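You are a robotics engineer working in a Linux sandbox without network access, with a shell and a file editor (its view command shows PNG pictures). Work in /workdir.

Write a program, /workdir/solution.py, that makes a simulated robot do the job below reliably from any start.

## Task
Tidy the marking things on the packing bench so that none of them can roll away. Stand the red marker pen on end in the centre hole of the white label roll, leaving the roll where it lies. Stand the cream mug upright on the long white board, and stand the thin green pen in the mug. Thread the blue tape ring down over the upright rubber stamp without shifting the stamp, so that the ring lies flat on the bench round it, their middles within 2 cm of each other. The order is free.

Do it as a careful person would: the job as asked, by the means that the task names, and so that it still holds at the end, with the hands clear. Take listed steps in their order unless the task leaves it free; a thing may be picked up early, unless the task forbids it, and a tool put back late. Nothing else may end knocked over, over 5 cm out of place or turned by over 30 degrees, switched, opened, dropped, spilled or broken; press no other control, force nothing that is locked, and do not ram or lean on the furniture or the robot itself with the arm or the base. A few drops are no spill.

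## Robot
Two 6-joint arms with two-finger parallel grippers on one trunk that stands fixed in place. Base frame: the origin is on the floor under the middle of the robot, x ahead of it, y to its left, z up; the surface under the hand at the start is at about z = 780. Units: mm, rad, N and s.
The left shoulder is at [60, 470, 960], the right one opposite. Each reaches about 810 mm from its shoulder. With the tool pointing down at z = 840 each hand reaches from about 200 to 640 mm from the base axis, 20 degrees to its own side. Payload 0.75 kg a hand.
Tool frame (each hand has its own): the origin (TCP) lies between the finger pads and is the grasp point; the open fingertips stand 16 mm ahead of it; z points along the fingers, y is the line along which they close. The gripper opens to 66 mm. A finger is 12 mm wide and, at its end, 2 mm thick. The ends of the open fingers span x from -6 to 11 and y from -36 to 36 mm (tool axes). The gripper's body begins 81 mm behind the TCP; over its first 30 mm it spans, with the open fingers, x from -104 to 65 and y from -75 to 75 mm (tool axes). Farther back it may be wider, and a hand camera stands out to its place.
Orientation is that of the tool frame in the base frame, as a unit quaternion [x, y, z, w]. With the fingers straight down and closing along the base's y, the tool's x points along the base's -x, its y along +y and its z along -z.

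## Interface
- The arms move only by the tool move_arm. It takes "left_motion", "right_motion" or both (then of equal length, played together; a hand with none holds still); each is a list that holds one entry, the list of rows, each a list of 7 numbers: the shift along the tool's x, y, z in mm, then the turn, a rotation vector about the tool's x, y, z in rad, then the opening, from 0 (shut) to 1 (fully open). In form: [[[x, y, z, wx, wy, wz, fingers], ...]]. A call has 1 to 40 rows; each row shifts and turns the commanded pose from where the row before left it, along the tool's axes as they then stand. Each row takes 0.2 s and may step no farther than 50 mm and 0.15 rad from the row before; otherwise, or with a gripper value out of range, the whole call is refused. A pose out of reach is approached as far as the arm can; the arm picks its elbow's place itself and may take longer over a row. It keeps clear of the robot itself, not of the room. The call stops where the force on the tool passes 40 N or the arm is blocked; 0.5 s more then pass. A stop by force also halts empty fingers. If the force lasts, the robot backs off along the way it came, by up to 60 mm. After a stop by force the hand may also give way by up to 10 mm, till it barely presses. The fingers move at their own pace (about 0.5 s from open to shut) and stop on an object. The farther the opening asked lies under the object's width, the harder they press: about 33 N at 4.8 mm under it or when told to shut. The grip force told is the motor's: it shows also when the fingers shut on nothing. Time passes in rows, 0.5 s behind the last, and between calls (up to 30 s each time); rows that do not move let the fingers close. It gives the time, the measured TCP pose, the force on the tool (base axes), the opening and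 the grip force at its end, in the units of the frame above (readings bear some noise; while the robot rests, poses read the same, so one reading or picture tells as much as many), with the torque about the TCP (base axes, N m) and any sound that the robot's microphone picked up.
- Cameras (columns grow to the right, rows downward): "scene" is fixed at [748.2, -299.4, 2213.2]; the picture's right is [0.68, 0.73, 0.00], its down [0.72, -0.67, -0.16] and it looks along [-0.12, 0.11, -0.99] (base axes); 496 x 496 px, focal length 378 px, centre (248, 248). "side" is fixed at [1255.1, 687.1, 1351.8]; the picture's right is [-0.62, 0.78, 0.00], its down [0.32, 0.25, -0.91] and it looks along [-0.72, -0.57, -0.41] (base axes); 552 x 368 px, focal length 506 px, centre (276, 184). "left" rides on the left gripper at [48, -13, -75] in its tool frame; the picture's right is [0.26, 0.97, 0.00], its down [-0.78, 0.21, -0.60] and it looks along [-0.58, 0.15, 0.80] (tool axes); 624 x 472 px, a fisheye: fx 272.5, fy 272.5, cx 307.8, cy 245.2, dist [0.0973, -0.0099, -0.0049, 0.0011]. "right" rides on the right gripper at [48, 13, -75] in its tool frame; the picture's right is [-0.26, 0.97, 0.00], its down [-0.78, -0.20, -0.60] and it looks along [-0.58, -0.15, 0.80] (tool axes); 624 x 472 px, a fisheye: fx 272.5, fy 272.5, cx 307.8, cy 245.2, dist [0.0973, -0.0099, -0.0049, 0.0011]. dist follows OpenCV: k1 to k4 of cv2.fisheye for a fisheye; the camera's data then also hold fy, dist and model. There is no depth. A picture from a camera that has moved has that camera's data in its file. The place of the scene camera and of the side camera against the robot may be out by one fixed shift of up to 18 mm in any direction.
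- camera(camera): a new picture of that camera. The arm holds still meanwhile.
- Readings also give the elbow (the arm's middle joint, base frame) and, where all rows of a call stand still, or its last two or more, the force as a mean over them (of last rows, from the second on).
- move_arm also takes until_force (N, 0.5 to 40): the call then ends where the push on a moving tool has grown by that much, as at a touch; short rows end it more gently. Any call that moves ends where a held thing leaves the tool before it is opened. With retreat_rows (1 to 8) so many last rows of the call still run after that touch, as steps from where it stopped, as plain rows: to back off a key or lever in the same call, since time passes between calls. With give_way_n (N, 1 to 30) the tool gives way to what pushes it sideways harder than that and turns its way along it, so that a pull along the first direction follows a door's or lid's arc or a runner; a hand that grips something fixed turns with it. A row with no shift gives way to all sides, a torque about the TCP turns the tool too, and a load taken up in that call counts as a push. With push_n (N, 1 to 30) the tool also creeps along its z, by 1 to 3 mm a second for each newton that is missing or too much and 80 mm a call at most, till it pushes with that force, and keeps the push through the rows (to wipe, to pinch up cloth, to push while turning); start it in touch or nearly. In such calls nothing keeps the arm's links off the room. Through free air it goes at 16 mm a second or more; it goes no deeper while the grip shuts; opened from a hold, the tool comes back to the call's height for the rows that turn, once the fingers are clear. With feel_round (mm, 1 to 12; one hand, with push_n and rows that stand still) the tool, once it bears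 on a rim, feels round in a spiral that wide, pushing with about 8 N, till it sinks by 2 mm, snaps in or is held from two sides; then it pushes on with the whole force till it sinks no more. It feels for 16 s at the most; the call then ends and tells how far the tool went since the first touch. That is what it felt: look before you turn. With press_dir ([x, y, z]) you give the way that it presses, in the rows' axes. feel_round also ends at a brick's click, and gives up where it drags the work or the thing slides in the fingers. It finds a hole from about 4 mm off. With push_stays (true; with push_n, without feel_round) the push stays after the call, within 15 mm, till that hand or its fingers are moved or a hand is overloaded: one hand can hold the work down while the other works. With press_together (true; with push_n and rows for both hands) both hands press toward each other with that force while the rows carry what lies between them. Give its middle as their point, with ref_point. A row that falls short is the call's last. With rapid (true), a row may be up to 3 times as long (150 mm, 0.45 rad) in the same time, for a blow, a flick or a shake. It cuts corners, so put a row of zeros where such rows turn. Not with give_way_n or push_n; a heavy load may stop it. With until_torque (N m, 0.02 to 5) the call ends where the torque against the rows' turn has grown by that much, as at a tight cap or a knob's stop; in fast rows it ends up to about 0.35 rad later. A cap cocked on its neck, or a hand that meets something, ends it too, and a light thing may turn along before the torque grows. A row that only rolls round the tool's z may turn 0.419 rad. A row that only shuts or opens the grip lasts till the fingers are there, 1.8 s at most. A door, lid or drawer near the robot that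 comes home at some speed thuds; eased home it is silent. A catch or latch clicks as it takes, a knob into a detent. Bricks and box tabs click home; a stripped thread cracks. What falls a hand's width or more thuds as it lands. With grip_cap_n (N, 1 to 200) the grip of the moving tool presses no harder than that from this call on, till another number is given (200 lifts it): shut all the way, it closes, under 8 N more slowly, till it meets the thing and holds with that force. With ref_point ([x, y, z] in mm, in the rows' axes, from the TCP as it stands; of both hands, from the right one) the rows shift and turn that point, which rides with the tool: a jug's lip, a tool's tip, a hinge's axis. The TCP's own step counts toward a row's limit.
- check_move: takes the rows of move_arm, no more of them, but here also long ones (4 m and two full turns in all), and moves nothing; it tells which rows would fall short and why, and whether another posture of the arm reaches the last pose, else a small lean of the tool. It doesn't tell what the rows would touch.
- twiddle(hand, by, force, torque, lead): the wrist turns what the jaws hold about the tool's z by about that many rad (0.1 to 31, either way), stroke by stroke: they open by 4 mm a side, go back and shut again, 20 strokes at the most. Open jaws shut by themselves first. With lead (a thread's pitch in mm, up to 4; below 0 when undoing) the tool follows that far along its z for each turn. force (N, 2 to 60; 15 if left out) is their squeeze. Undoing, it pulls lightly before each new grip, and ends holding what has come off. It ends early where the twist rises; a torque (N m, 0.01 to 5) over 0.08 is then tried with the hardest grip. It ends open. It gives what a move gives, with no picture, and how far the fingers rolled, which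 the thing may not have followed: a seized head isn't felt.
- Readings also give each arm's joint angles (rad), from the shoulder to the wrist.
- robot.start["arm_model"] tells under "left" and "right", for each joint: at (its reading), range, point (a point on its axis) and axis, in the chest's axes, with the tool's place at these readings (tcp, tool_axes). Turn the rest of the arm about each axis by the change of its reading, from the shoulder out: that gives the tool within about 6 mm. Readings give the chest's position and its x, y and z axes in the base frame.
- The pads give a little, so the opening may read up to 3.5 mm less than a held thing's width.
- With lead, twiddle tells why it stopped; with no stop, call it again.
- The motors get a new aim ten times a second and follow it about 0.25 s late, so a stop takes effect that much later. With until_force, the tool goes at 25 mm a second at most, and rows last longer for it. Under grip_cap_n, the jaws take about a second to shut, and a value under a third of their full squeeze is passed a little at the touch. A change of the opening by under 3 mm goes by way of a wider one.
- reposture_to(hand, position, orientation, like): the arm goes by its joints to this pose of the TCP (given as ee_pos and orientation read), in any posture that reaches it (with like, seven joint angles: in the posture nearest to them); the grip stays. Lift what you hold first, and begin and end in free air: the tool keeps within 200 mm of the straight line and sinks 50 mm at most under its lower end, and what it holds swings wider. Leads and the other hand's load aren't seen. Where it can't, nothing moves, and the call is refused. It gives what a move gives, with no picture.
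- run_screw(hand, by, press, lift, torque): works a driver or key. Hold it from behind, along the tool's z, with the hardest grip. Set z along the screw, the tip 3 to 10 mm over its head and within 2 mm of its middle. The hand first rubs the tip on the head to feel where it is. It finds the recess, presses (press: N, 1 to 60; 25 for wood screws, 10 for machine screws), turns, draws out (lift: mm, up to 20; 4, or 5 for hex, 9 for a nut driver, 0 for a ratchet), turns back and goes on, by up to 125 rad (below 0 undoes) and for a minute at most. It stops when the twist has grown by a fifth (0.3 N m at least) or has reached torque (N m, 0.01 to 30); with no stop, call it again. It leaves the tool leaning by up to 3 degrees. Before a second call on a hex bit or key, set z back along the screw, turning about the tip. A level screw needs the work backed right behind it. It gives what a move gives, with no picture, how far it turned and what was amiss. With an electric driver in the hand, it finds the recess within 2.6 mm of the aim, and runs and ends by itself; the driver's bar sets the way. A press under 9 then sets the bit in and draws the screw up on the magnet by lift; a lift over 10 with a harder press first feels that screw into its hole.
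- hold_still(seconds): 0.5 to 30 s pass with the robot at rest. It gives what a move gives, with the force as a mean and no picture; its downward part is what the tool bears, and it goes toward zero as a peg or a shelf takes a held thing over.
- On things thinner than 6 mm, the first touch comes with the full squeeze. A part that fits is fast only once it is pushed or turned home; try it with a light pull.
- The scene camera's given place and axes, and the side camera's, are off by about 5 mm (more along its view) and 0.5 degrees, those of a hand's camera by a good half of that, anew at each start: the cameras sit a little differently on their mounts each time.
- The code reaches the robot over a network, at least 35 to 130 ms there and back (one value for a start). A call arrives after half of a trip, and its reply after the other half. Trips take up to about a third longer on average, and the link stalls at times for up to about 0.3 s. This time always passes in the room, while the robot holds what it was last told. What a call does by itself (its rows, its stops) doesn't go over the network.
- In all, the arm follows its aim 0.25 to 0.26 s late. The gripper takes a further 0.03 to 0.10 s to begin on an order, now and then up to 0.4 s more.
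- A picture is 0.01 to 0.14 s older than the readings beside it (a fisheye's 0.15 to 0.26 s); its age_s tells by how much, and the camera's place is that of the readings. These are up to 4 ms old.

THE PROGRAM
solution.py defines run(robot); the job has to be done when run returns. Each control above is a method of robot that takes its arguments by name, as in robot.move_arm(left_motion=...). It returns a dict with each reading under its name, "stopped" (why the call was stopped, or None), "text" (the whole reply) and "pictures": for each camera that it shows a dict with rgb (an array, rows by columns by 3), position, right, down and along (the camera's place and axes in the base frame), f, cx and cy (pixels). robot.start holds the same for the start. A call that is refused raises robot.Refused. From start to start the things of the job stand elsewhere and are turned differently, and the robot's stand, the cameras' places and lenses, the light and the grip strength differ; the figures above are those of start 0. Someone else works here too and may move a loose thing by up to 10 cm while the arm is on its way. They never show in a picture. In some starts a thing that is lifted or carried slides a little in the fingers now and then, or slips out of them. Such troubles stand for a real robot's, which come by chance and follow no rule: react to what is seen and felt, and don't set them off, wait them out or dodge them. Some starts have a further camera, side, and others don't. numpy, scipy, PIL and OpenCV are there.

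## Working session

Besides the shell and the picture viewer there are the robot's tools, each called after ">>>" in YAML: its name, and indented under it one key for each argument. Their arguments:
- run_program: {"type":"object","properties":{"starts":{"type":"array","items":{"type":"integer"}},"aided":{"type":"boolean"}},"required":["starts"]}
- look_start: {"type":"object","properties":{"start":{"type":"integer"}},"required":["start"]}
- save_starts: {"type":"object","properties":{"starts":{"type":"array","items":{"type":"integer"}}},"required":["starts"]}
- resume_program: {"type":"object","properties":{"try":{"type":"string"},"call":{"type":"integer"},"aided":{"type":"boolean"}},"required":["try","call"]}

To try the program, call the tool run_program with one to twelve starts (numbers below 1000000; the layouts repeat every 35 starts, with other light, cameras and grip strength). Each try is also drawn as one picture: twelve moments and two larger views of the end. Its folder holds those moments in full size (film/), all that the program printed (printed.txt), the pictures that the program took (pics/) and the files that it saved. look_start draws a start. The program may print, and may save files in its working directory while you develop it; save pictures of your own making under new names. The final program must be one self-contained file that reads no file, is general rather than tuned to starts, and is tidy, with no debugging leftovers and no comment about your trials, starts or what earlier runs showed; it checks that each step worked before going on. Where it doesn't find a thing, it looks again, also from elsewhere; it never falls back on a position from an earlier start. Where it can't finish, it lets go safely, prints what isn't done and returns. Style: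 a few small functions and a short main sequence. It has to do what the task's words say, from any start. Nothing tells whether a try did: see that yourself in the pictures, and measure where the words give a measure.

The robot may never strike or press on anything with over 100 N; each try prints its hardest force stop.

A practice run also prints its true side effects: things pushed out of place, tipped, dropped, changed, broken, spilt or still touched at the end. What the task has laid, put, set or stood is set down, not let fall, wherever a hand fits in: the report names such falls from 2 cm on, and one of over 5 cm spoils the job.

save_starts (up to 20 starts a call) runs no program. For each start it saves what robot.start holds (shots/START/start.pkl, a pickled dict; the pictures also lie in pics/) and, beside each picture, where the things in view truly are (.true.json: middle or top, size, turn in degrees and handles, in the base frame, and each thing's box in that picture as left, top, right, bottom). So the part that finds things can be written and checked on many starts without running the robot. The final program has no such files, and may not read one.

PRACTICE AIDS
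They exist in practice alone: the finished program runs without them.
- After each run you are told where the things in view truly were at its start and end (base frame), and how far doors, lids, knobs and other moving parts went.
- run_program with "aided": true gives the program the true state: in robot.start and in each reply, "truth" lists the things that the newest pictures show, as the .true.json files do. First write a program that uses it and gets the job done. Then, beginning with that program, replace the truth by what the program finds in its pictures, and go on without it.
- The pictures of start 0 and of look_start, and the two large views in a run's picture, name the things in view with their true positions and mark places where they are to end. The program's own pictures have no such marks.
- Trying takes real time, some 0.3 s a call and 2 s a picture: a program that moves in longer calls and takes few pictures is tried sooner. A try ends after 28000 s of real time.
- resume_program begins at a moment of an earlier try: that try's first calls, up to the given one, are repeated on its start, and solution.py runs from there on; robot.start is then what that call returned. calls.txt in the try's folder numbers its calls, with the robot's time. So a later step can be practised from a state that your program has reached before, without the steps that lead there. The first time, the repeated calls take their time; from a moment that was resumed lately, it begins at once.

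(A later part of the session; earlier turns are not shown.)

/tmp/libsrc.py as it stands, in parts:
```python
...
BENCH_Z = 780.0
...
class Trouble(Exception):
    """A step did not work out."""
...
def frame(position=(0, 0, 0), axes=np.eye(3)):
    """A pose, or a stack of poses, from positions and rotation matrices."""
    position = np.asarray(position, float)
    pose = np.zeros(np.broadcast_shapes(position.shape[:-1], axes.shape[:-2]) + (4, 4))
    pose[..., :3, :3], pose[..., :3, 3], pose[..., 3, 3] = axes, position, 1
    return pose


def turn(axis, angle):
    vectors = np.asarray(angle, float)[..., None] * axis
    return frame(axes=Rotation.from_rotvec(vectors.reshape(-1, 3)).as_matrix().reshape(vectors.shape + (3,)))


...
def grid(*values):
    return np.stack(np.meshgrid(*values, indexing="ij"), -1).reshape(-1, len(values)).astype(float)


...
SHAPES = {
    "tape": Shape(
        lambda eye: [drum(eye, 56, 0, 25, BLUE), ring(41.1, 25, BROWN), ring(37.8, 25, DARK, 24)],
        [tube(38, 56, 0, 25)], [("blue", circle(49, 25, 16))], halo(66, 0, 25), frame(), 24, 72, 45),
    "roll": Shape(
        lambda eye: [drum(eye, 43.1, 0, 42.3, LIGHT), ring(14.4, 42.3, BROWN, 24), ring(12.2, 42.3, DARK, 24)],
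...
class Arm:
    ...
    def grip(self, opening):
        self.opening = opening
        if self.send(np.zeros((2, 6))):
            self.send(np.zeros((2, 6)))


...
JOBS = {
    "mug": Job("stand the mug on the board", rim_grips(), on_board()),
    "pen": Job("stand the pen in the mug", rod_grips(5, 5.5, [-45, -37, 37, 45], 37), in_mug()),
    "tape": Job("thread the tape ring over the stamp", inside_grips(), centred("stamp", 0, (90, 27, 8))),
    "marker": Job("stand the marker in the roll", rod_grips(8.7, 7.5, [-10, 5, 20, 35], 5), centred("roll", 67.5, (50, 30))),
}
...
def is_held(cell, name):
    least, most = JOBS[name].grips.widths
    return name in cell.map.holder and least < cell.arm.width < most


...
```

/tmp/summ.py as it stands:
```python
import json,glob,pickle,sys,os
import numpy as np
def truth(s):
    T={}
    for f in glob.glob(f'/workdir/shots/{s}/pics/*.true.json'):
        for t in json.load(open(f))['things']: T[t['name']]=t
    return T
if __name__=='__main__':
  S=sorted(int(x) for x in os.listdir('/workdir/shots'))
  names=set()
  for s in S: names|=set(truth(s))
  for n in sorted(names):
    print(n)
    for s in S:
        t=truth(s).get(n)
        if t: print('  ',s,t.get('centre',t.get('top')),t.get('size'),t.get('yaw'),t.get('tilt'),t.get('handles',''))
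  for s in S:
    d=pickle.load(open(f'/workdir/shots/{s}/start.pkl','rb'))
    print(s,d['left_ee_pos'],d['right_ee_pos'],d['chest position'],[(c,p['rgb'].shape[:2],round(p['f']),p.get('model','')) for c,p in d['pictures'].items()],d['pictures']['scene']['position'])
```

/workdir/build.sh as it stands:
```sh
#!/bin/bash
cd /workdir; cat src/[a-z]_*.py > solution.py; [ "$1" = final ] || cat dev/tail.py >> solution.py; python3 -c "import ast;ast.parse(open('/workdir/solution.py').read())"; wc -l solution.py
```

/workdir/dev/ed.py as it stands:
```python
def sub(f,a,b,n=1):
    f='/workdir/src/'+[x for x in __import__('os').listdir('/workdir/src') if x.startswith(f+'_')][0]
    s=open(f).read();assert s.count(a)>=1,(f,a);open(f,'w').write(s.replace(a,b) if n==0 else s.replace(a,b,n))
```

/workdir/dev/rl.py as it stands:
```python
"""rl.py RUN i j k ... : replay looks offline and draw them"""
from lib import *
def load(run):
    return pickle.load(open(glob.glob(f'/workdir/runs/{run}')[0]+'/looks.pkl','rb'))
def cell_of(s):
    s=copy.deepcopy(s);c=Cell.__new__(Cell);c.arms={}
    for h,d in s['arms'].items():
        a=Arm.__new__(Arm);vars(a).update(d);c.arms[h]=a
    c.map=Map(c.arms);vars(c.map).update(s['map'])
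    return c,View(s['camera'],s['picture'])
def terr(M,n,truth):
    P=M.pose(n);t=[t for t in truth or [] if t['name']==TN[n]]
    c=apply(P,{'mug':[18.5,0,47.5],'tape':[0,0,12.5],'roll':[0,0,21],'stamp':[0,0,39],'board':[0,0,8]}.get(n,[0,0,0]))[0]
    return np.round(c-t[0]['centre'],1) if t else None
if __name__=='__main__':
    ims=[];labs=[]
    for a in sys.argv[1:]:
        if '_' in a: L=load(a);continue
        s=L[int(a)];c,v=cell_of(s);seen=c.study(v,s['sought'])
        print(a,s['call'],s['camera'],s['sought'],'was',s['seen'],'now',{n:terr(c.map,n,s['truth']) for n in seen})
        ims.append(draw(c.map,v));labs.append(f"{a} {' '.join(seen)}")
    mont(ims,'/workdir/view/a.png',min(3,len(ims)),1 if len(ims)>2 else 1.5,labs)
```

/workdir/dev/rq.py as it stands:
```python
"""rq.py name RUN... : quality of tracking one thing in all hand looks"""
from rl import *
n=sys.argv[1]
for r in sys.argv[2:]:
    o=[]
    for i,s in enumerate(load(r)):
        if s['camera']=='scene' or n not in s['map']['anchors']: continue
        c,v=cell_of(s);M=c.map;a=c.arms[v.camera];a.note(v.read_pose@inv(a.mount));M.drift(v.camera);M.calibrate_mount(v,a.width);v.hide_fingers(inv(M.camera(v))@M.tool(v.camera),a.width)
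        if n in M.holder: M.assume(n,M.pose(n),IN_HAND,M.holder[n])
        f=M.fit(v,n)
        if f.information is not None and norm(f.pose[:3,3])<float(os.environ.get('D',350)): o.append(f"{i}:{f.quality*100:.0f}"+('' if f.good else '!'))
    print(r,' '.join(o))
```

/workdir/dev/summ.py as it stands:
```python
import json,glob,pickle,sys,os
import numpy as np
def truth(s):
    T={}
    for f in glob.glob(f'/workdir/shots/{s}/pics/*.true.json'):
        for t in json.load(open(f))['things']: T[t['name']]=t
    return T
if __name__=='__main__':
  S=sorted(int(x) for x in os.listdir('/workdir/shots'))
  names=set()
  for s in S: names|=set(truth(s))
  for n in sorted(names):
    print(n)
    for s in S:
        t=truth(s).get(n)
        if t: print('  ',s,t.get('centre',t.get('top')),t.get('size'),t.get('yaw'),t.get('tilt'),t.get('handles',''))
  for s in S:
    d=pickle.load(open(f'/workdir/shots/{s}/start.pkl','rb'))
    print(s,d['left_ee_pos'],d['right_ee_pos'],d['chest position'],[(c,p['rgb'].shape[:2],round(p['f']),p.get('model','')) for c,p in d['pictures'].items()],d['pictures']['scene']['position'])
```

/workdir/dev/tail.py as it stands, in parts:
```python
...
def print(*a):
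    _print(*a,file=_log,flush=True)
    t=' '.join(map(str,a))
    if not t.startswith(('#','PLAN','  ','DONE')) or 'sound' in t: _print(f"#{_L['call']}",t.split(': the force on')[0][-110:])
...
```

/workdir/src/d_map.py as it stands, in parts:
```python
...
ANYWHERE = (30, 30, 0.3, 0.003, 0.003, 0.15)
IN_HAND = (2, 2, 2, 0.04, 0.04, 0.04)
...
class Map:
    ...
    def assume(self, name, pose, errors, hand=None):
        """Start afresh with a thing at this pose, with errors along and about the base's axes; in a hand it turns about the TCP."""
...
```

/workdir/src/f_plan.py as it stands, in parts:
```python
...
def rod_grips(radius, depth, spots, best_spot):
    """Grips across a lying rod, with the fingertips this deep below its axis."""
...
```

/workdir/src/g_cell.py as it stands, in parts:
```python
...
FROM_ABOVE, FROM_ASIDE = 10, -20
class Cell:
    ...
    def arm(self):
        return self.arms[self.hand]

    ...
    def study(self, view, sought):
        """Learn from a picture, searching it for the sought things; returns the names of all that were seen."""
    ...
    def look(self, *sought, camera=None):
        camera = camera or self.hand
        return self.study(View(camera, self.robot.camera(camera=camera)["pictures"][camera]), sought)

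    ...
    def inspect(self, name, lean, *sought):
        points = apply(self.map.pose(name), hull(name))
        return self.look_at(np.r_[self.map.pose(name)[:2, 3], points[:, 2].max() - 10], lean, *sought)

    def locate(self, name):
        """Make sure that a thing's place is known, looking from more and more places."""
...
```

```bash
cd /workdir/dev && cat > /tmp/e.py <<'E'
from ed import sub
sub('d','''    def forget(self, name):''','''    def drop(self, name):
        """Take a thing that has slipped out to lie somewhere on the bench below."""
        pose = self.pose(name) @ inv(SHAPES[name].rest)
        below = frame([*pose[:2, 3], BENCH_Z]) @ turn(Z, np.arctan2(pose[1, 0], pose[0, 0]))
        self.assume(name, below @ SHAPES[name].rest, ANYWHERE)

    def forget(self, name):''')
sub('h','''    cell.arm.grip(JOBS[name].grips.release)
    if name in cell.map.holder:
        cell.map.assume(name, cell.map.pose(name), IN_HAND)
''','''    if is_held(cell, name):
        cell.map.assume(name, cell.map.pose(name), IN_HAND)
    else:
        cell.map.drop(name)
    cell.arm.grip(JOBS[name].grips.release)
''')
sub('h','''        raise Trouble(f"neither arm has a way''','''        cell.map.forget(JOBS[name].goal.target)
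        raise Trouble(f"neither arm has a way''')
sub('f','''def rod_grips(radius, depth, spots, best_spot):
    """Grips across a lying rod, with the fingertips this deep below its axis."""
    spot, side, lean = grid(spots, [0, 1], np.arange(-35, 36, 5)).T''','''def rod_grips(radius, depth, spots):
    """Grips across a lying rod, with the fingertips this deep below its axis; each spot along it has its cost."""
    spot, side, lean = grid(list(spots), [0, 1], np.arange(-35, 36, 5)).T''')
sub('f','((np.abs(spot) - best_spot) / 40) ** 2','[spots[place] for place in spot]')
sub('h','rod_grips(5, 5.5, [-45, -37, 37, 45], 37)','rod_grips(5, 5.5, {-45: 0.05, -37: 0, 37: 0, 45: 0.05})')
sub('h','rod_grips(8.7, 7.5, [-10, 5, 20, 35], 5)','rod_grips(8.7, 7.5, {-10: 0.15, 5: 0, 16: 0.1, 35: 4})')
E
PYTHONPATH=. python3 /tmp/e.py; cd ..; grep -h "PLAN .* roll" runs/02[12]_*/log.txt | grep -v none | cut -c1-150 | awk 'NR%2==1'; cd dev; timeout 500 python3 t_plan.py marker 0 1 2 3 4 5 6 7 8 9 10 11 12 13 14 15 16 17 18 19 | cut -c1-170; cd ..; python3 dev/log.py 022_start18 0 16 | cut -c1-160
```

```text
PLAN left roll 0.52 lean 25 [-0.95  0.59  1.7   0.14  1.26  0.25] grip [-7.  0. 14.] -> [449.  47. 861.] -65 [-0.53  0.78  1.47 -1.42  1.04  2.12] 0.1
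PLAN left roll 0.43 lean 25 [-0.8   0.55  1.78 -0.    1.24 -0.01] grip [-7.  0. 14.] -> [419.  65. 861.] -65 [-0.51  0.9   1.22 -1.15  1.43  2.11] 0.0
PLAN left roll 1.1 lean 10 [-0.95  0.43  1.94  0.18  0.65  2.28] grip [-8.  0. 11.] -> [415.  59. 858.] -80 [-0.49  0.92  1.39 -1.47  1.42  2.3 ] 0.2s
PLAN left roll 0.46 lean 30 [-0.46  0.55  1.82 -0.56  1.05 -0.84] grip [-6.  0. 15.] -> [414. 105. 862.] -60 [-0.45  0.75  1.45 -1.1   1.32  2.16] 0.0
PLAN left roll 3.14 lean 10 [-0.8   0.12  2.49 -0.29  0.43 -2.13] grip [-8.  0. 11.] -> [397.  74. 858.] -80 [-0.48  0.9   1.43 -1.41  1.49  2.33] 0.8
PLAN left roll 1.82 lean 10 [-1.16  0.57  1.67 -0.1   0.74 -2.66] grip [-8.  0. 26.] -> [405.  97. 873.] -80 [-1.22  0.82  1.55  1.45  1.45 -2.36] 0.5
PLAN left roll 1.5 lean 10 [-1.23  0.86  1.12  0.14  1.28  0.82] grip [-8.  0. 11.] -> [415. 106. 858.] -80 [-0.4   0.87  1.51 -1.43  1.47  2.37] 0.7s
PLAN left roll 2.15 lean -15 [-1.13  0.55  1.73  0.04  0.61 -0.11] grip [-9. -0. 36.] -> [415. 108. 883.] 75 [-0.41  0.73  1.62 -1.42  1.35 -0.82] 0.9
PLAN left roll 2.3 lean 10 [-1.07  0.94  0.96 -0.09  1.4  -0.52] grip [-8.  0. 11.] -> [415. 106. 858.] -80 [-0.4   0.87  1.51 -1.43  1.47  2.37] 0.8s
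PLAN left roll 2.04 lean 10 [-1.    0.92  0.99 -0.15  1.33 -0.96] grip [-8.  0. 11.] -> [415. 106. 858.] -80 [-0.4   0.87  1.51 -1.43  1.47  2.37] 1.0
PLAN left roll 2.8 lean 5 [-1.1   0.92  0.98  0.04  1.31  0.46] grip [-8.  0.  9.] -> [415. 106. 857.] -85 [-0.4   0.91  1.49 -1.48  1.53  2.4 ] 1.3s
PLAN left roll 3.13 lean -10 [-1.03  0.88  1.07 -0.    1.02  0.01] grip [-9.  0. 35.] -> [416. 107. 883.] -100 [-0.4   0.98  1.46 -1.66  1.73  2.43] 0
PLAN left roll 2.88 lean 5 [-1.24  0.91  1.    0.03  1.31  0.32] grip [-8.  0.  9.] -> [415. 106. 857.] -85 [-0.4   0.91  1.49 -1.48  1.53  2.4 ] 0.9s
PLAN left roll 0.47 lean 25 [-1.16  0.79  1.31  0.51  0.92  1.7 ] grip [-7.  0. 14.] -> [416. 105. 861.] -65 [-0.44  0.83  1.35 -1.12  1.45  2.19] 0.1
PLAN left roll 1.24 lean 10 [-1.17  0.8   1.22  0.07  1.28  0.37] grip [-8.  0. 11.] -> [415. 106. 858.] -80 [-0.4   0.87  1.51 -1.43  1.47  2.37] 0.1
PLAN left roll 0.9 lean 15 [-1.08  0.74  1.37 -0.28  0.92 -1.97] grip [-7.  0. 12.] -> [406.  96. 859.] -75 [-1.21  0.85  1.46  1.32  1.45 -2.31] 0.0s
PLAN left roll 1.25 lean 10 [-1.13  0.82  1.2  -0.01  1.3  -0.08] grip [-8.  0. 11.] -> [415. 106. 858.] -80 [-0.4   0.87  1.51 -1.43  1.47  2.37] 0.1
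PLAN left roll 1.13 lean 15 [-1.09  0.71  1.43 -0.17  0.78 -2.55] grip [-7.  0. 12.] -> [406.  96. 859.] -75 [-1.21  0.85  1.46  1.32  1.45 -2.31] 0.1
PLAN left roll 3.28 lean -10 [-1.14  0.89  1.04 -0.08  1.05  0.47] grip [-9.  0. 35.] -> [416. 107. 883.] -100 [-0.4   0.98  1.46 -1.66  1.73  2.43] 1
PLAN left roll 1.28 lean 10 [-1.13  0.84  1.15  0.08  1.31  0.42] grip [-8.  0. 11.] -> [415. 106. 858.] -80 [-0.4   0.87  1.51 -1.43  1.47  2.37] 0.3
PLAN left roll 0.37 lean 30 [-1.1   0.85  1.22  0.6   0.91  1.7 ] grip [-6.  0. 15.] -> [416. 105. 862.] -60 [-0.46  0.8   1.36 -1.05  1.4   2.15] 0.0
PLAN left roll 3.99 lean -10 [-1.1   0.94  0.96  0.17  1.17 -1.16] grip [-9.  0. 35.] -> [405.  95. 883.] -100 [-1.22  1.05  1.29  1.58  1.82 -2.33] 1
PLAN left roll 2.54 lean 10 [-1.18  0.96  0.92  0.18  1.29  1.39] grip [-8.  0. 11.] -> [416. 106. 858.] -80 [-0.4   0.91  1.41 -1.36  1.54  2.33] 0.8
PLAN left roll 1.79 lean 10 [-1.05  0.91  1.02  0.    1.39  0.  ] grip [-8.  0. 11.] -> [415. 106. 858.] -80 [-0.4   0.87  1.51 -1.43  1.47  2.37] 0.3
PLAN left roll 0.91 lean 15 [-0.97  0.63  1.58 -0.32  0.84 -1.82] grip [-7.  0. 12.] -> [406.  96. 859.] -75 [-1.21  0.85  1.46  1.32  1.45 -2.31] 0.0
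PLAN left roll 3.26 lean 15 [-0.95  1.02  0.82 -0.27  1.34 -1.41] grip [-7.  0. 12.] -> [406.  96. 859.] -75 [-1.21  0.85  1.46  1.32  1.45 -2.31] 0.1
PLAN left roll 2.31 lean 5 [-1.01  0.88  1.07  0.    1.28  0.04] grip [-8.  0.  9.] -> [415. 106. 857.] -85 [-0.4   0.91  1.49 -1.48  1.53  2.4 ] 0.4s
PLAN left roll 3.9 lean -10 [-1.24  0.93  0.97 -0.06  1.08  0.35] grip [-9.  0. 35.] -> [416. 107. 883.] -100 [-0.4   0.98  1.46 -1.66  1.73  2.43] 0.
PLAN right roll 2.87 lean 5 [0.94 0.93 0.97 0.04 1.32 0.41] grip [-8.  0.  9.] -> [413.  92. 857.] -85 [ 0.78  1.03  1.23  1.98  1.   -2.35] 0.5s
PLAN right roll 4.92 lean -10 [ 1.2   0.97  0.89  0.07  1.12 -0.39] grip [-9.  0. 35.] -> [405.  95. 883.] -100 [ 1.21  1.03  1.33 -2.39  1.15  2.63] 
PLAN right roll 2.23 lean -20 [ 1.23  0.67  1.51 -0.11  0.62  0.26] grip [-9. -0. 22.] -> [414.  90. 870.] 70 [0.77 0.95 1.14 1.52 0.89 1.18] 0.2s
PLAN right roll 0.58 lean 25 [ 1.    0.75  1.4  -0.33  0.63 -2.43] grip [-7.  0. 14.] -> [413.  93. 861.] -65 [ 0.78  0.95  1.1   1.39  0.86 -1.85] 0.
PLAN right roll 1.26 lean 10 [ 1.12  0.71  1.41 -0.13  0.88 -2.47] grip [-8.  0. 11.] -> [412.  92. 858.] -80 [ 0.8   0.95  1.32  2.01  0.86 -2.36] 0.
PLAN right roll 0.9 lean 15 [ 1.12  0.81  1.23 -0.12  1.34 -0.41] grip [-7.  0. 12.] -> [413.  92. 859.] -75 [ 0.78  0.95  1.24  1.77  0.86 -2.17] 0.0
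PLAN left roll 4.82 lean -10 [-1.06  1.    0.84 -0.16  1.22  1.08] grip [-9.  0. 35.] -> [416. 107. 883.] -100 [-0.4   0.98  1.46 -1.66  1.73  2.43] 1
PLAN right roll 0.7 lean 25 [ 0.97  0.68  1.54 -0.35  0.56 -2.44] grip [-7.  0. 14.] -> [413.  93. 861.] -65 [ 0.78  0.95  1.1   1.39  0.86 -1.85] 0.0
PLAN right roll 1.23 lean 10 [ 1.15  0.58  1.66 -0.21  0.84 -1.86] grip [-8.  0. 11.] -> [412.  92. 858.] -80 [ 0.8   0.95  1.32  2.01  0.86 -2.36] 0.
PLAN left roll 1.14 lean 10 [-1.02  0.81  1.21  0.01  1.29  0.03] grip [-8.  0. 11.] -> [415. 106. 858.] -80 [-0.4   0.87  1.51 -1.43  1.47  2.37] 0.1
PLAN left roll 1.05 lean 20 [-0.99  0.87  1.13  0.21  0.84  2.56] grip [-7.  0. 28.] -> [416. 106. 875.] -70 [-0.42  0.79  1.44 -1.23  1.43  2.23] 0.0
PLAN right roll 1.56 lean 15 [0.91 0.79 1.27 0.22 1.25 0.82] grip [-7.  0. 12.] -> [413.  92. 859.] -75 [ 0.78  0.95  1.24  1.77  0.86 -2.17] 0.2s
PLAN right roll 1.74 lean 10 [1.11 0.89 1.06 0.1  1.34 0.56] grip [-8.  0. 11.] -> [412.  92. 858.] -80 [ 0.8   0.95  1.32  2.01  0.86 -2.36] 0.1s
PLAN left roll 0.59 lean 20 [-1.1   0.78  1.3   0.27  0.78  2.4 ] grip [-7.  0. 13.] -> [416. 106. 860.] -70 [-0.42  0.83  1.43 -1.24  1.42  2.25] 0.0
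PLAN right roll 1.53 lean 15 [ 0.91  0.75  1.34 -0.13  0.81 -2.67] grip [-7.  0. 27.] -> [414.  92. 874.] -75 [ 0.77  0.97  1.15  1.64  0.94 -2.06] 0.
PLAN right roll 3.56 lean -10 [ 1.14  0.89  1.05 -0.11  1.06  0.66] grip [-9.  0. 35.] -> [405.  95. 883.] -100 [ 1.21  1.03  1.33 -2.39  1.15  2.63] 
PLAN right roll 1.22 lean 10 [ 1.12  0.64  1.54 -0.08  1.12 -0.41] grip [-8.  0. 11.] -> [412.  92. 858.] -80 [ 0.8   0.95  1.32  2.01  0.86 -2.36] 0.
PLAN right roll 1.74 lean -30 [ 0.83  0.48  1.96  0.82  0.71 -1.9 ] grip [-9. -0. 10.] -> [413.  90. 857.] 60 [0.81 0.9  1.17 1.32 0.74 1.39] 0.3s
PLAN right roll 1.35 lean 10 [ 1.08  0.47  1.87 -0.15  0.66 -2.47] grip [-8.  0. 11.] -> [412.  92. 858.] -80 [ 0.8   0.95  1.32  2.01  0.86 -2.36] 0.
PLAN right roll 0.86 lean 30 [1.09 0.77 1.39 0.45 0.56 2.33] grip [-6.  0. 15.] -> [406.  97. 862.] -60 [ 1.22  0.9   1.14 -1.29  0.76  1.73] 0.0s
PLAN right roll 1.26 lean 30 [1.03 0.86 1.21 0.46 0.68 2.25] grip [-6.  0. 30.] -> [406.  97. 877.] -60 [ 1.22  0.88  1.14 -1.26  0.77  1.69] 0.0s
PLAN left roll 1.12 lean 15 [-0.59  0.29  2.22  0.33  0.44  2.28] grip [-7.  0. 12.] -> [431.  97. 859.] -75 [-0.41  0.83  1.51 -1.42  1.34  2.31] 0.5
PLAN left roll 1.29 lean 10 [-0.88  0.24  2.28  0.24  0.71  0.95] grip [-8.  0. 11.] -> [401.  57. 858.] -80 [-0.51  0.85  1.55 -1.57  1.33  2.38] 0.2
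PLAN left roll 1.39 lean 10 [-0.93  0.23  2.31  0.27  0.66  1.15] grip [-8.  0. 11.] -> [395.  47. 858.] -80 [-0.53  0.93  1.36 -1.44  1.45  2.28] 0.5
PLAN left roll 1.75 lean 10 [-1.14  0.46  1.88  0.13  0.94  0.59] grip [-8.  0. 11.] -> [367.  50. 858.] -80 [-0.55  0.91  1.41 -1.4   1.49  2.32] 0.5
PLAN left roll 0.41 lean 11 [-1.14  0.4   1.88  0.16  0.99  0.59] grip [-7. -0. 10.] -> [366.  50. 857.] -80 [-0.55  0.91  1.41 -1.4   1.49  2.32] 0.0
PLAN left roll 3.65 lean -15 [-0.36  0.38  2.02  0.18  0.96 -2.6 ] grip [-9.  0. 35.] -> [412. 206. 882.] -100 [-0.19  0.89  1.71 -1.53  1.8   2.59] 0
PLAN left roll 0.46 lean 25 [-1.05  0.74  1.42  0.34  1.29  0.73] grip [-7.  0. 14.] -> [446.  85. 861.] -65 [-0.46  0.72  1.58 -1.41  1.08  2.2 ] 0.1
PLAN left roll 0.35 lean 27 [-1.04  0.69  1.41  0.33  1.39  0.72] grip [-6.  0. 16.] -> [446.  84. 863.] -64 [-0.47  0.71  1.58 -1.39  1.06  2.18] 0.0
PLAN left roll 0.63 lean 13 [-0.6  -0.04  2.55  0.38  0.56  1.86] grip [-8. -0. 10.] -> [325. 169. 857.] -80 [-0.36  0.73  1.85 -1.26  1.56  2.61] 0.0
PLAN left roll 0.87 lean 10 [-0.96  0.22  2.18 -0.14  0.59 -2.81] grip [-7. -0. 10.] -> [373.  93. 858.] -80 [-0.47  0.87  1.51 -1.35  1.53  2.38] 0.0
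0 marker l  2.2 p[233. 140. 796.] lean10 q3 1.89 c 7.0 25.0 -> p[365.  52. 858.] lean-80 [-0.55  0.9   1.42 -1.4   1.49  2.33] [0. 0.] c 23.0 28.0 0.9s
1 marker l  5.5 p[392. 371. 797.] lean-5 q3 2.06 c 51.0 10.0 -> p[413. 208. 865.] lean-95 [-0.18  0.89  1.7  -1.47  1.74  2.59] [0. 0.] c 20.0 11.0 0.9s
2 marker l  2.2 p[316. 145. 796.] lean15 q3 2.0 c 39.0 10.0 -> p[413.  57. 859.] lean-75 [-0.5   0.87  1.41 -1.41  1.35  2.26] [0. 0.] c 26.0 37.0 0.4s
3 marker l  0.4 p[329. 123. 796.] lean25 q3 1.45 c 37.0 37.0 -> p[445.  90. 862.] lean-65 [-0.44  0.89  1.24 -1.15  1.41  2.11] [0. 0.] c 26.0 43.0 0.1s
4 marker l  3.4 p[279. 373. 796.] lean10 q3 2.58 c 49.0 25.0 -> p[323. 174. 858.] lean-80 [-0.34  0.71  1.89 -1.27  1.55  2.61] [0. 0.] c 23.0 28.0 0.6s
5 marker l  2.7 p[246. 173. 796.] lean10 q3 2.23 c 15.0 25.0 -> p[370.  90. 869.] lean-80 [-0.48  0.83  1.53 -1.37  1.53  2.37] [0. 0.] c 34.0 39.0 0.7s
6 marker l  1.0 p[357. 216. 798.] lean-30 q3 1.82 c 49.0 29.0 -> p[410. 109. 857.] lean60 [-0.49  0.54  1.91 -1.56  0.87 -0.84] [0. 0.] c 27.0 28.0 0.2s
7 marker l  1.3 p[372. 307. 796.] lean15 q3 2.27 c 117.0 67.0 -> p[459. 130. 859.] lean-75 [-0.33  0.82  1.53 -1.43  1.34  2.32] [0. 0.] c 26.0 37.0 0.3s
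8 marker l  3.0 p[235. 259. 796.] lean10 q3 2.49 c 12.0 25.0 -> p[398.  74. 858.] lean-80 [-0.48  0.96  1.3  -1.34  1.57  2.27] [0. 0.] c 23.0 28.0 0.7s
9 marker l RELAY 4.5 p[338. 134. 795.] lean30 q3 2.06 c 5.0 33.0 -> p[370.   0. 795.] lean30 [-1.15  0.81  1.31  0.62  0.9   1.63] [390.   0.] c 31.0 25.0 0.1s
9 marker l  5.9 p[408.   0. 797.] lean-5 q3 0.83 c 19.0 54.0 -> p[413. 107. 865.] lean-95 [-0.39  0.98  1.47 -1.59  1.66  2.44] [0. 0.] c 20.0 11.0 1.1s
10 marker l  1.1 p[287. 177. 796.] lean10 q3 2.01 c 54.0 25.0 -> p[406.  77. 858.] lean-80 [-0.46  0.9   1.44 -1.44  1.46  2.33] [0. 0.] c 23.0 28.0 0.4s
11 marker l  2.0 p[260. 141. 798.] lean-35 q3 1.94 c 60.0 17.0 -> p[367.   2. 844.] lean55 [-0.73  0.69  1.59 -1.32  0.85 -1.11] [0. 0.] c 12.0 25.0 0.8s
12 marker l  0.5 p[286. 192. 796.] lean25 q3 1.72 c 66.0 25.0 -> p[446.  48. 862.] lean-65 [-0.51  0.9   1.21 -1.22  1.29  2.05] [0. 0.] c 26.0 41.0 0.1s
13 marker l  0.4 p[292. 229. 796.] lean25 q3 1.81 c 63.0 30.0 -> p[413.  69. 862.] lean-65 [-0.5   0.84  1.33 -1.19  1.36  2.14] [0. 0.] c 26.0 57.0 0.1s
14 marker l  2.5 p[312. 326. 796.] lean25 q3 2.3 c 37.0 8.0 -> p[411.  65. 873.] lean-65 [-0.52  0.72  1.53 -1.32  1.18  2.17] [0. 0.] c 37.0 68.0 1.0s
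15 marker l  1.1 p[379. 293. 796.] lean15 q3 2.22 c 123.0 67.0 -> p[431.  96. 859.] lean-75 [-0.42  0.82  1.52 -1.44  1.33  2.32] [0. 0.] c 26.0 37.0 0.5s
16 marker l  1.8 p[259. 255. 796.] lean10 q3 2.27 c 26.0 25.0 -> p[390.  48. 869.] lean-80 [-1.28  0.84  1.51  1.53  1.37 -2.34] [0. 0.] c 34.0 29.0 0.5s
17 marker l RELAY 3.6 p[245. 282. 796.] lean10 q3 2.3 c 26.0 47.0 -> p[290. -30. 796.] lean10 [-1.18  0.79  1.25  0.13  0.96  2.42] [290. -30.] c 32.0 25.0 1.2s
17 marker r  0.5 p[303. -38. 795.] lean30 q3 1.37 c 31.0 25.0 -> p[411.  38. 863.] lean-60 [ 0.7   0.9   1.14  1.2   1.07 -1.86] [0. 0.] c 27.0 67.0 0.8s
18 marker l  1.5 p[254. 259. 796.] lean10 q3 2.33 c 21.0 25.0 -> p[391.  50. 858.] lean-80 [-0.53  0.89  1.44 -1.48  1.41  2.33] [0. 0.] c 23.0 28.0 0.4s
19 marker l  0.6 p[371. 181. 795.] lean30 q3 1.92 c 13.0 33.0 -> p[455. 146. 874.] lean-60 [-1.03  0.73  1.44  1.09  1.34 -2.13] [0. 0.] c 38.0 75.0 0.2s
#0 LOOK0 scene ['tape', 'roll', 'stamp', 'marker', 'mug', 'board', 'pen'] fNone mug q0.86 [-15.6 -39.4 0.5] tilt 0/0|board q1.0 [-2.8 -15.1 -1.] tilt 0/0
#0 LOOK1 left ['tape', 'roll', 'stamp', 'marker', 'mug', 'board', 'pen'] f0.95 mug q0.81 [1.1 -11.4 0.5] tilt 0/0|board q1.0 [2.6 -10.3 -1.] tilt 0/0MISSED ['ta
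#0 LOOK2 right ['tape', 'roll', 'stamp', 'marker', 'mug', 'board', 'pen'] f1.0 board q0.99 [5.9 -4.8 -1.] tilt 0/0MISSED ['mug']
#1 r insp/use/park/travel p[271,-557,1037] F[11,-3,5] w=66.0 
#2 l prepare/prepare/insp/travel p[478,432,1051] F[-20,1,-9] w=66.0 
#3 LOOK3 left ['mug'] f1.0 mug q0.85 [12.5 -11.5 0.7] tilt 0/0|board q0.98 [12.7 -11.4 -1.] tilt 0/0 
PLAN left board 3.64 lean -30 [-0.38 0.39 1.79 0.52 1.22 -2.2] grip [-36. 0. 89.] -> [694. 224. 890.] -40 [-0.43 0.86 0.95 0.34 0.7 -0.52] 3.0s
PLAN none right board 0.0s
#4 l pick/approach/travel p[441,399,960] F[4,-1,5] w=36.0 
#5 LOOK4 left [] f1.0 mug q0.79 [11.1 -10.6 0.6] tilt 0/0 
#6 l pick/approach/settle/move p[439,423,910] F[3,-1,7] w=36.0  miss [-0.6 -1.9 1.5]
#7 LOOK5 left [] f1.0 
#8 l pick/approach/move p[440,425,943] F[-1,-1,-10] w=36.0  miss [-0.7 0.6 -3.8]
#9 l prepare/prepare/insp/travel p[442,453,1055] F[1,-1,-8] w=36.0 
#10 LOOK6 left ['mug'] f0.92 mug q0.92 [7.5 -6.3 0.7] tilt 0/0 
PLAN left board 3.45 lean -35 [0.04 0.29 1.99 -0.59 1.22 2.33] grip [-28. 23. 90.] -> [671. 169. 889.] -40 [-0.38 0.88 0.91 -0.39 0.74 0.62] 2.7s
PLAN none right board 0.0s
#11 l pick/approach/travel p[389,409,950] F[0,-1,4] w=36.0 
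#12 LOOK7 left [] f0.8 mug q0.82 [6.8 -5.8 0.8] tilt 0/0|board q0.94 [6.8 -8.1 -1.1] tilt 0/0
#13 l pick/approach/settle/move p[376,383,903] F[4,2,7] w=36.0  miss [0.7 0.2 0.2]
#14 LOOK8 left [] f0.9 mug q0.8 [6.5 -5.6 1.] tilt 0/0|board q0.95 [6. -7.6 -1.1] tilt 0/0
#15 l pick/approach/move p[376,383,872] F[4,0,6] w=36.0  miss [-0.3 -1.5 0.6]
#16 LOOK9 left [] f0.78 mug q0.82 [5.8 -5.2 1.] tilt 1/0|board q0.95 [5.4 -7.1 -1.1] tilt 0/0
```

```bash
cd /workdir/dev && cat dbg.py; timeout 550 python3 rq.py mug 022_start18 022_start15 022_start16 022_start35 022_start38 022_start39 022_start40 021_start9
```

```text
"""dbg.py RUN i name: show the search's candidates"""
from rl import *
L=load(sys.argv[1]);n=sys.argv[2];ims=[]
for i in sys.argv[3:]:
    s=L[int(i)];c,v=cell_of(s);c.map.forget(n);c.study(v,[]);M=c.map
    t=[t for t in s['truth'] or [] if t['name']==TN[n]]
    if t:
        p,y=truthxy(t[0]);P=frame([*p,780])@turn(Z,np.radians(y))@SHAPES[n].rest;T=inv(M.camera(v))@P
        sh=SHAPES[n];e=inv(T)[:3,3]
        print(i,'true',p,y,'like',v.likeness(n,T),[v.agreement(cc,apply(T,pp)) for cc,pp in sh.colours],v.agreement('bench',apply(T@turn(Z,np.arctan2(e[1],e[0])),sh.border)))
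    for P in v.search(n,M.camera(v)):
        tr=copy.deepcopy(M);tr.assume(n,P,ANYWHERE);f=tr.fit(v,n);W=M.camera(v)@f.pose
        print('  cand',P[:3,3],np.degrees(np.arctan2(P[1,0],P[0,0])).round(),'->',W[:3,3],np.degrees(np.arctan2(W[1,0],W[0,0])).round(),f.quality.round(2),f.good,v.likeness(n,f.pose).round(2))
    ims+=[v.picture['rgb'][...,::-1].copy(),(np.dstack([v.colours[k] for k in (SHAPES[n].colours[-1][0],'bench',SHAPES[n].colours[0][0])])*255).astype('u1')]
mont(ims,'/workdir/view/a.png',2,1,['']*len(ims))
022_start18 3:85 4:79 5:14! 7:85 8:80 9:82 10:83 11:61 12:88 13:91 14:78 23:92 24:89
022_start15 3:93 4:92 5:90 6:92 7:96 8:91 9:74 10:64! 11:74 17:82 18:95 20:76
022_start16 3:97 4:91 5:97 6:91 7:93 8:93 10:88 11:84 12:72 21:94 22:84 41:79
022_start35 3:96 4:93 5:95 6:96 7:93 8:92 9:87 10:87 11:83 17:67! 19:69 40:97
022_start38 3:82 4:95 5:90 6:100 7:100 8:82 9:83 10:89 11:68 17:53! 21:83 40:62!
022_start39 3:92 4:93 5:99 6:98 7:97 8:96 9:95 10:90 11:77 17:87 18:69 20:48!
022_start40 4:91 5:94 6:95 7:97 8:94 9:94 10:96 11:87 20:84 21:95
021_start9 3:76 4:84 5:99 6:100 7:100 9:78 10:2! 12:86 13:95 14:99 15:74 16:77 17:77 18:82 19:91 29:86
```

```bash
cd /workdir/dev && python3 rl.py 022_start18 3 4 5 021_start9 8 9 10
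```

```text
3 3 left ['mug'] was {'mug', 'board'} now {'mug': array([ 12.5, -11.5,   0.7]), 'board': array([ 12.7, -11.4,  -1. ])}
4 5 left [] was {'mug'} now {'mug': array([ 11.1, -10.6,   0.6])}
5 7 left [] was set() now {}Traceback (most recent call last):
  File "/workdir/dev/rl.py", line 19, in <module>
    s=L[int(a)];c,v=cell_of(s);seen=c.study(v,s['sought'])
                                    ~~~~~~~^^^^^^^^^^^^^^^
  File "/tmp/libsrc.py", line 923, in study
    return {name for name in SHAPES if self.map.observe(view, name, name in sought)}
                                       ~~~~~~~~~~~~~~~~^^^^^^^^^^^^^^^^^^^^^^^^^^^^
  File "/tmp/libsrc.py", line 634, in observe
    return self.find(view, name) if sought else name in self.anchors and self.track(view, name)
           ~~~~~~~~~^^^^^^^^^^^^
  File "/tmp/libsrc.py", line 624, in find
    if not fit or name in self.anchors and view.merit(name, fit) < 0.8 * self.merits[name]:
                                                                         ~~~~~~~~~~~^^^^^^
KeyError: 'mug'
```

View /workdir/view/a.png

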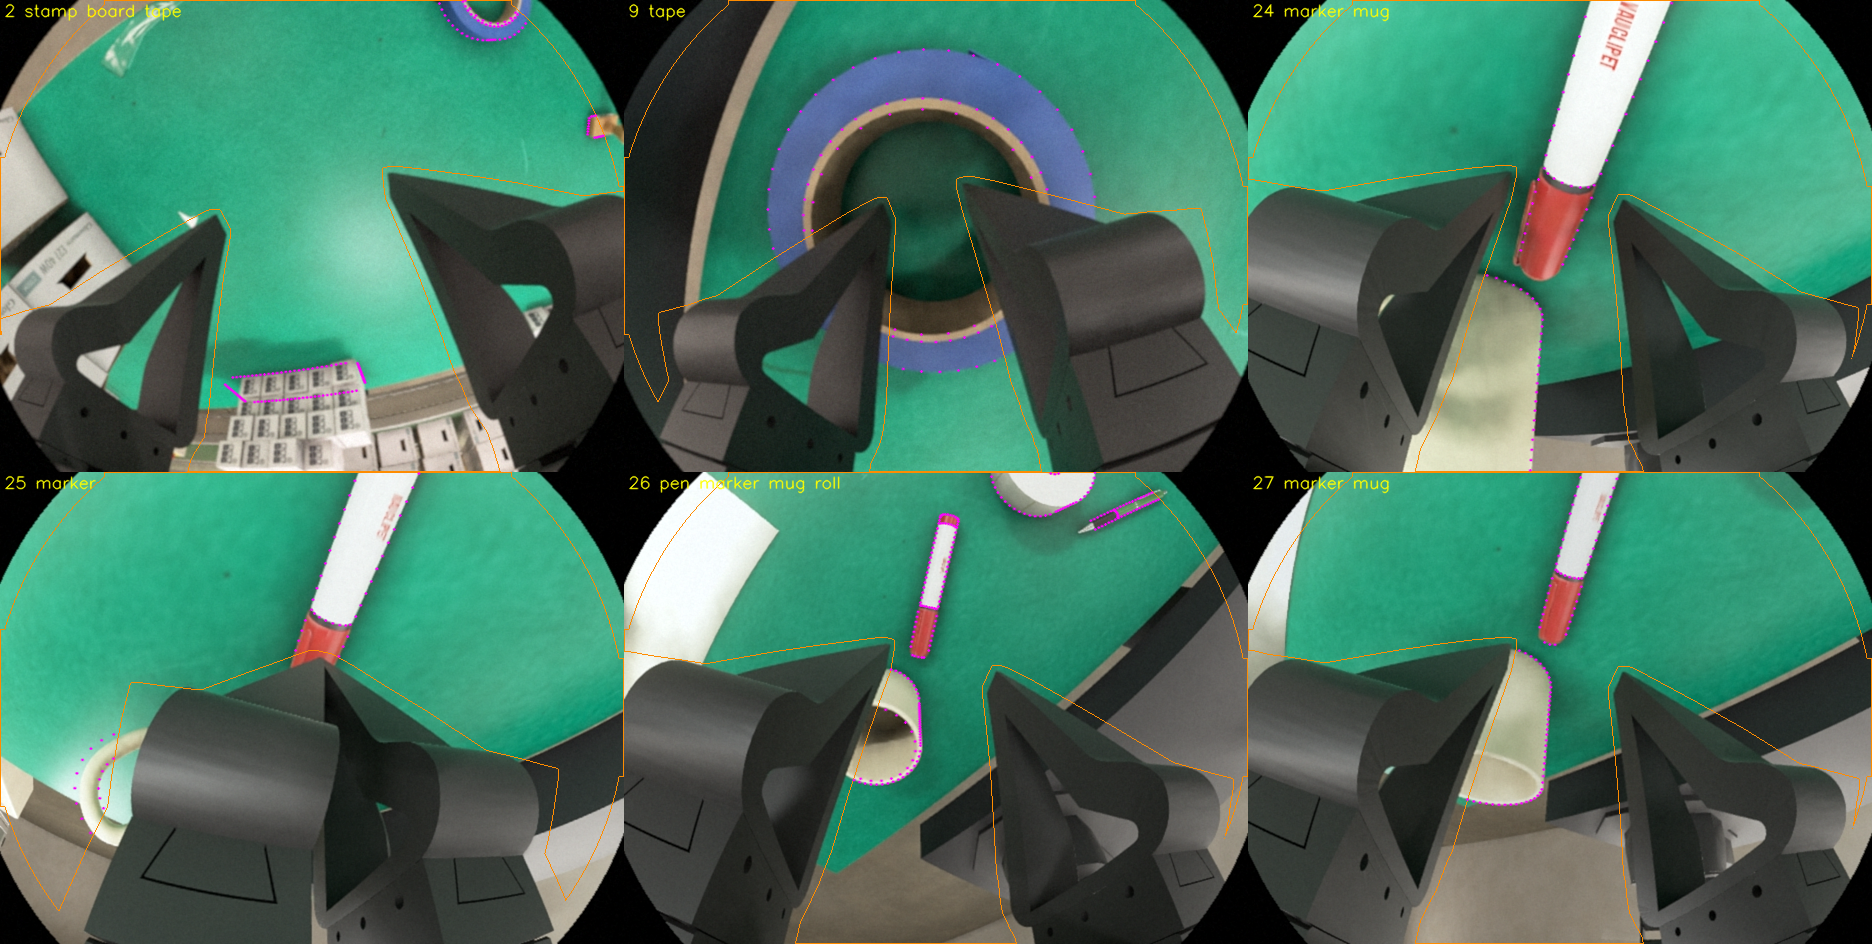

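```bash
cd /workdir/dev && sed -i 's/c.map=Map(c.arms);vars/c.map=Map(c.arms);c.map.merits=dict.fromkeys(SHAPES,0);vars/' rl.py && python3 rl.py 022_start18 3 4 5 021_start9 8 9 10 && python3 -c "
import cv2;im=cv2.imread('/workdir/view/a.png');cv2.imwrite('/workdir/view/a.png',cv2.resize(im,None,fx=.75,fy=.75,interpolation=cv2.INTER_AREA))"
```

```text
3 3 left ['mug'] was {'mug', 'board'} now {'mug': array([ 12.5, -11.5,   0.7]), 'board': array([ 12.7, -11.4,  -1. ])}
4 5 left [] was {'mug'} now {'mug': array([ 11.1, -10.6,   0.6])}
5 7 left [] was set() now {}
8 18 left ['mug'] was {'mug', 'marker'} now {'mug': array([34.1,  4.1,  0.6]), 'marker': array([ 6.3, -0.2, -0.3])}
9 20 left [] was {'mug'} now {'mug': array([33.9,  5.1,  0.6])}
10 22 left [] was set() now {}
```

View /workdir/view/a.png

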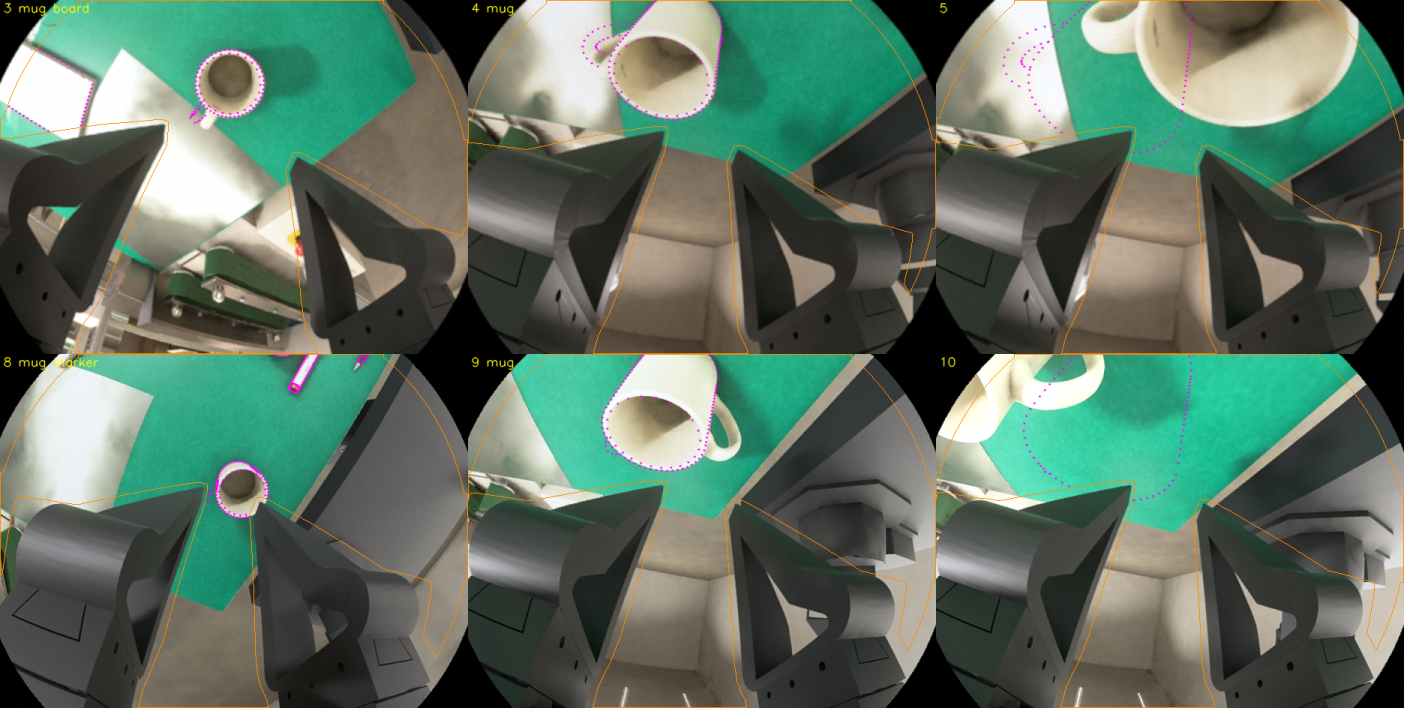

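```bash
cd /workdir/dev && cat > /tmp/e.py <<'E'
from ed import sub
sub('h','''    for leeway, within in ((25, 8), (10, 2.5)):
        if name not in cell.look() or''','''    for sought, leeway, within in (([name], 25, 8), ([], 10, 2.5)):
        if name not in cell.look(*sought) or''')
E
PYTHONPATH=. python3 /tmp/e.py
cat > /tmp/t.py <<'E'
from rl import *
for r in sys.argv[1:]:
    L=load(r);o=[]
    for i,s in enumerate(L[:-1]):
        if len(s['sought'])==1 and not L[i+1]['sought']:
            n=s['sought'][0];s=L[i+1];c,v=cell_of(s);A=c.map.anchors[n];t=time.time();seen=c.study(v,[n])
            o.append(f"{i+1}{n} {'ok' if n in seen else 'MISS'} {'' if (A==c.map.anchors[n]).all() else 'NEW'+str(terr(c.map,n,s['truth']))} {time.time()-t:.0f}s")
    print(r,' | '.join(o))
E
PYTHONPATH=. timeout 500 python3 /tmp/t.py 022_start18 021_start9 022_start15 022_start16 022_start35 022_start38 022_start39 022_start40; cd ..; ./build.sh
```

```text
1279 solution.pyTraceback (most recent call last):
  File "/tmp/t.py", line 1, in <module>
    from rl import *
  File "/workdir/dev/rl.py", line 2, in <module>
    from lib import *
  File "/workdir/dev/lib.py", line 5, in <module>
    exec(compile(src,'/tmp/libsrc.py','exec'))
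    ~~~~^^^^^^^^^^^^^^^^^^^^^^^^^^^^^^^^^^^^^^
  File "/tmp/libsrc.py", line 11, in <module>
    import cv2
ModuleNotFoundError: No module named 'cv2'
```

```bash
cd /workdir/dev && cp /tmp/t.py t_app.py && timeout 500 python3 t_app.py 022_start18 021_start9 022_start15 022_start16 022_start35 022_start38 022_start39 022_start40
```

```text
022_start18 4mug ok NEW[6.6 0.1 0.4] 2s | 7mug ok  2s | 16pen ok  1s | 27tape ok  1s | 38marker ok  1s | 44roll MISS  1s
021_start9 4mug ok  2s | 9mug ok NEW[25.5  9.7  0.5] 2s | 12mug ok  2s | 21pen ok  1s | 32tape ok  1s | 43marker ok  1s | 48marker ok  1s | 54roll MISS  2s
022_start15 4mug ok  2s | 13pen ok  2s | 23tape ok  0s | 34marker ok  1s | 40roll MISS  1s
022_start16 4mug ok  2s | 14pen ok  2s | 25tape ok  1s | 36marker ok  1s | 42roll MISS  1s
022_start35 4mug ok  1s | 13pen ok  1s | 24tape ok  1s | 35marker ok  1s | 41roll MISS  0s
022_start38 4mug ok  2s | 13pen ok  2s | 24tape ok  0s | 35marker ok  2s | 41roll ok  1s
022_start39 4mug ok  2s | 13pen ok  1s | 23tape ok  0s | 37marker ok  2s | 43roll ok  1s
022_start40 4mug ok  2s | 13pen ok  1s | 24tape ok  0s | 35marker ok  1s | 41roll MISS  1s
```

```bash
cd /workdir/dev && cat > /tmp/e.py <<'E'
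from ed import sub
sub('h','''    for sought, leeway, within in (([name], 25, 8), ([], 10, 2.5)):
        if name not in cell.look(*sought) or''','''    for leeway, within in ((25, 8), (10, 2.5)):
        if name not in cell.look() or''')
sub('h','''    cell.locate(name)
    if name not in cell.inspect(name, FROM_ABOVE, name):
        cell.map.forget(name)
        cell.locate(name)
        cell.inspect(name, FROM_ABOVE, name)
''','''    for _ in range(3):
        cell.locate(name)
        expected = cell.map.pose(name)[:2, 3]
        if name not in cell.inspect(name, FROM_ABOVE, name):
            cell.map.forget(name)
        elif norm(cell.map.pose(name)[:2, 3] - expected) < 30:
            break
    cell.locate(name)
''')
E
PYTHONPATH=. python3 /tmp/e.py; cd ..; ./build.sh
```

```text
1282 solution.py
```

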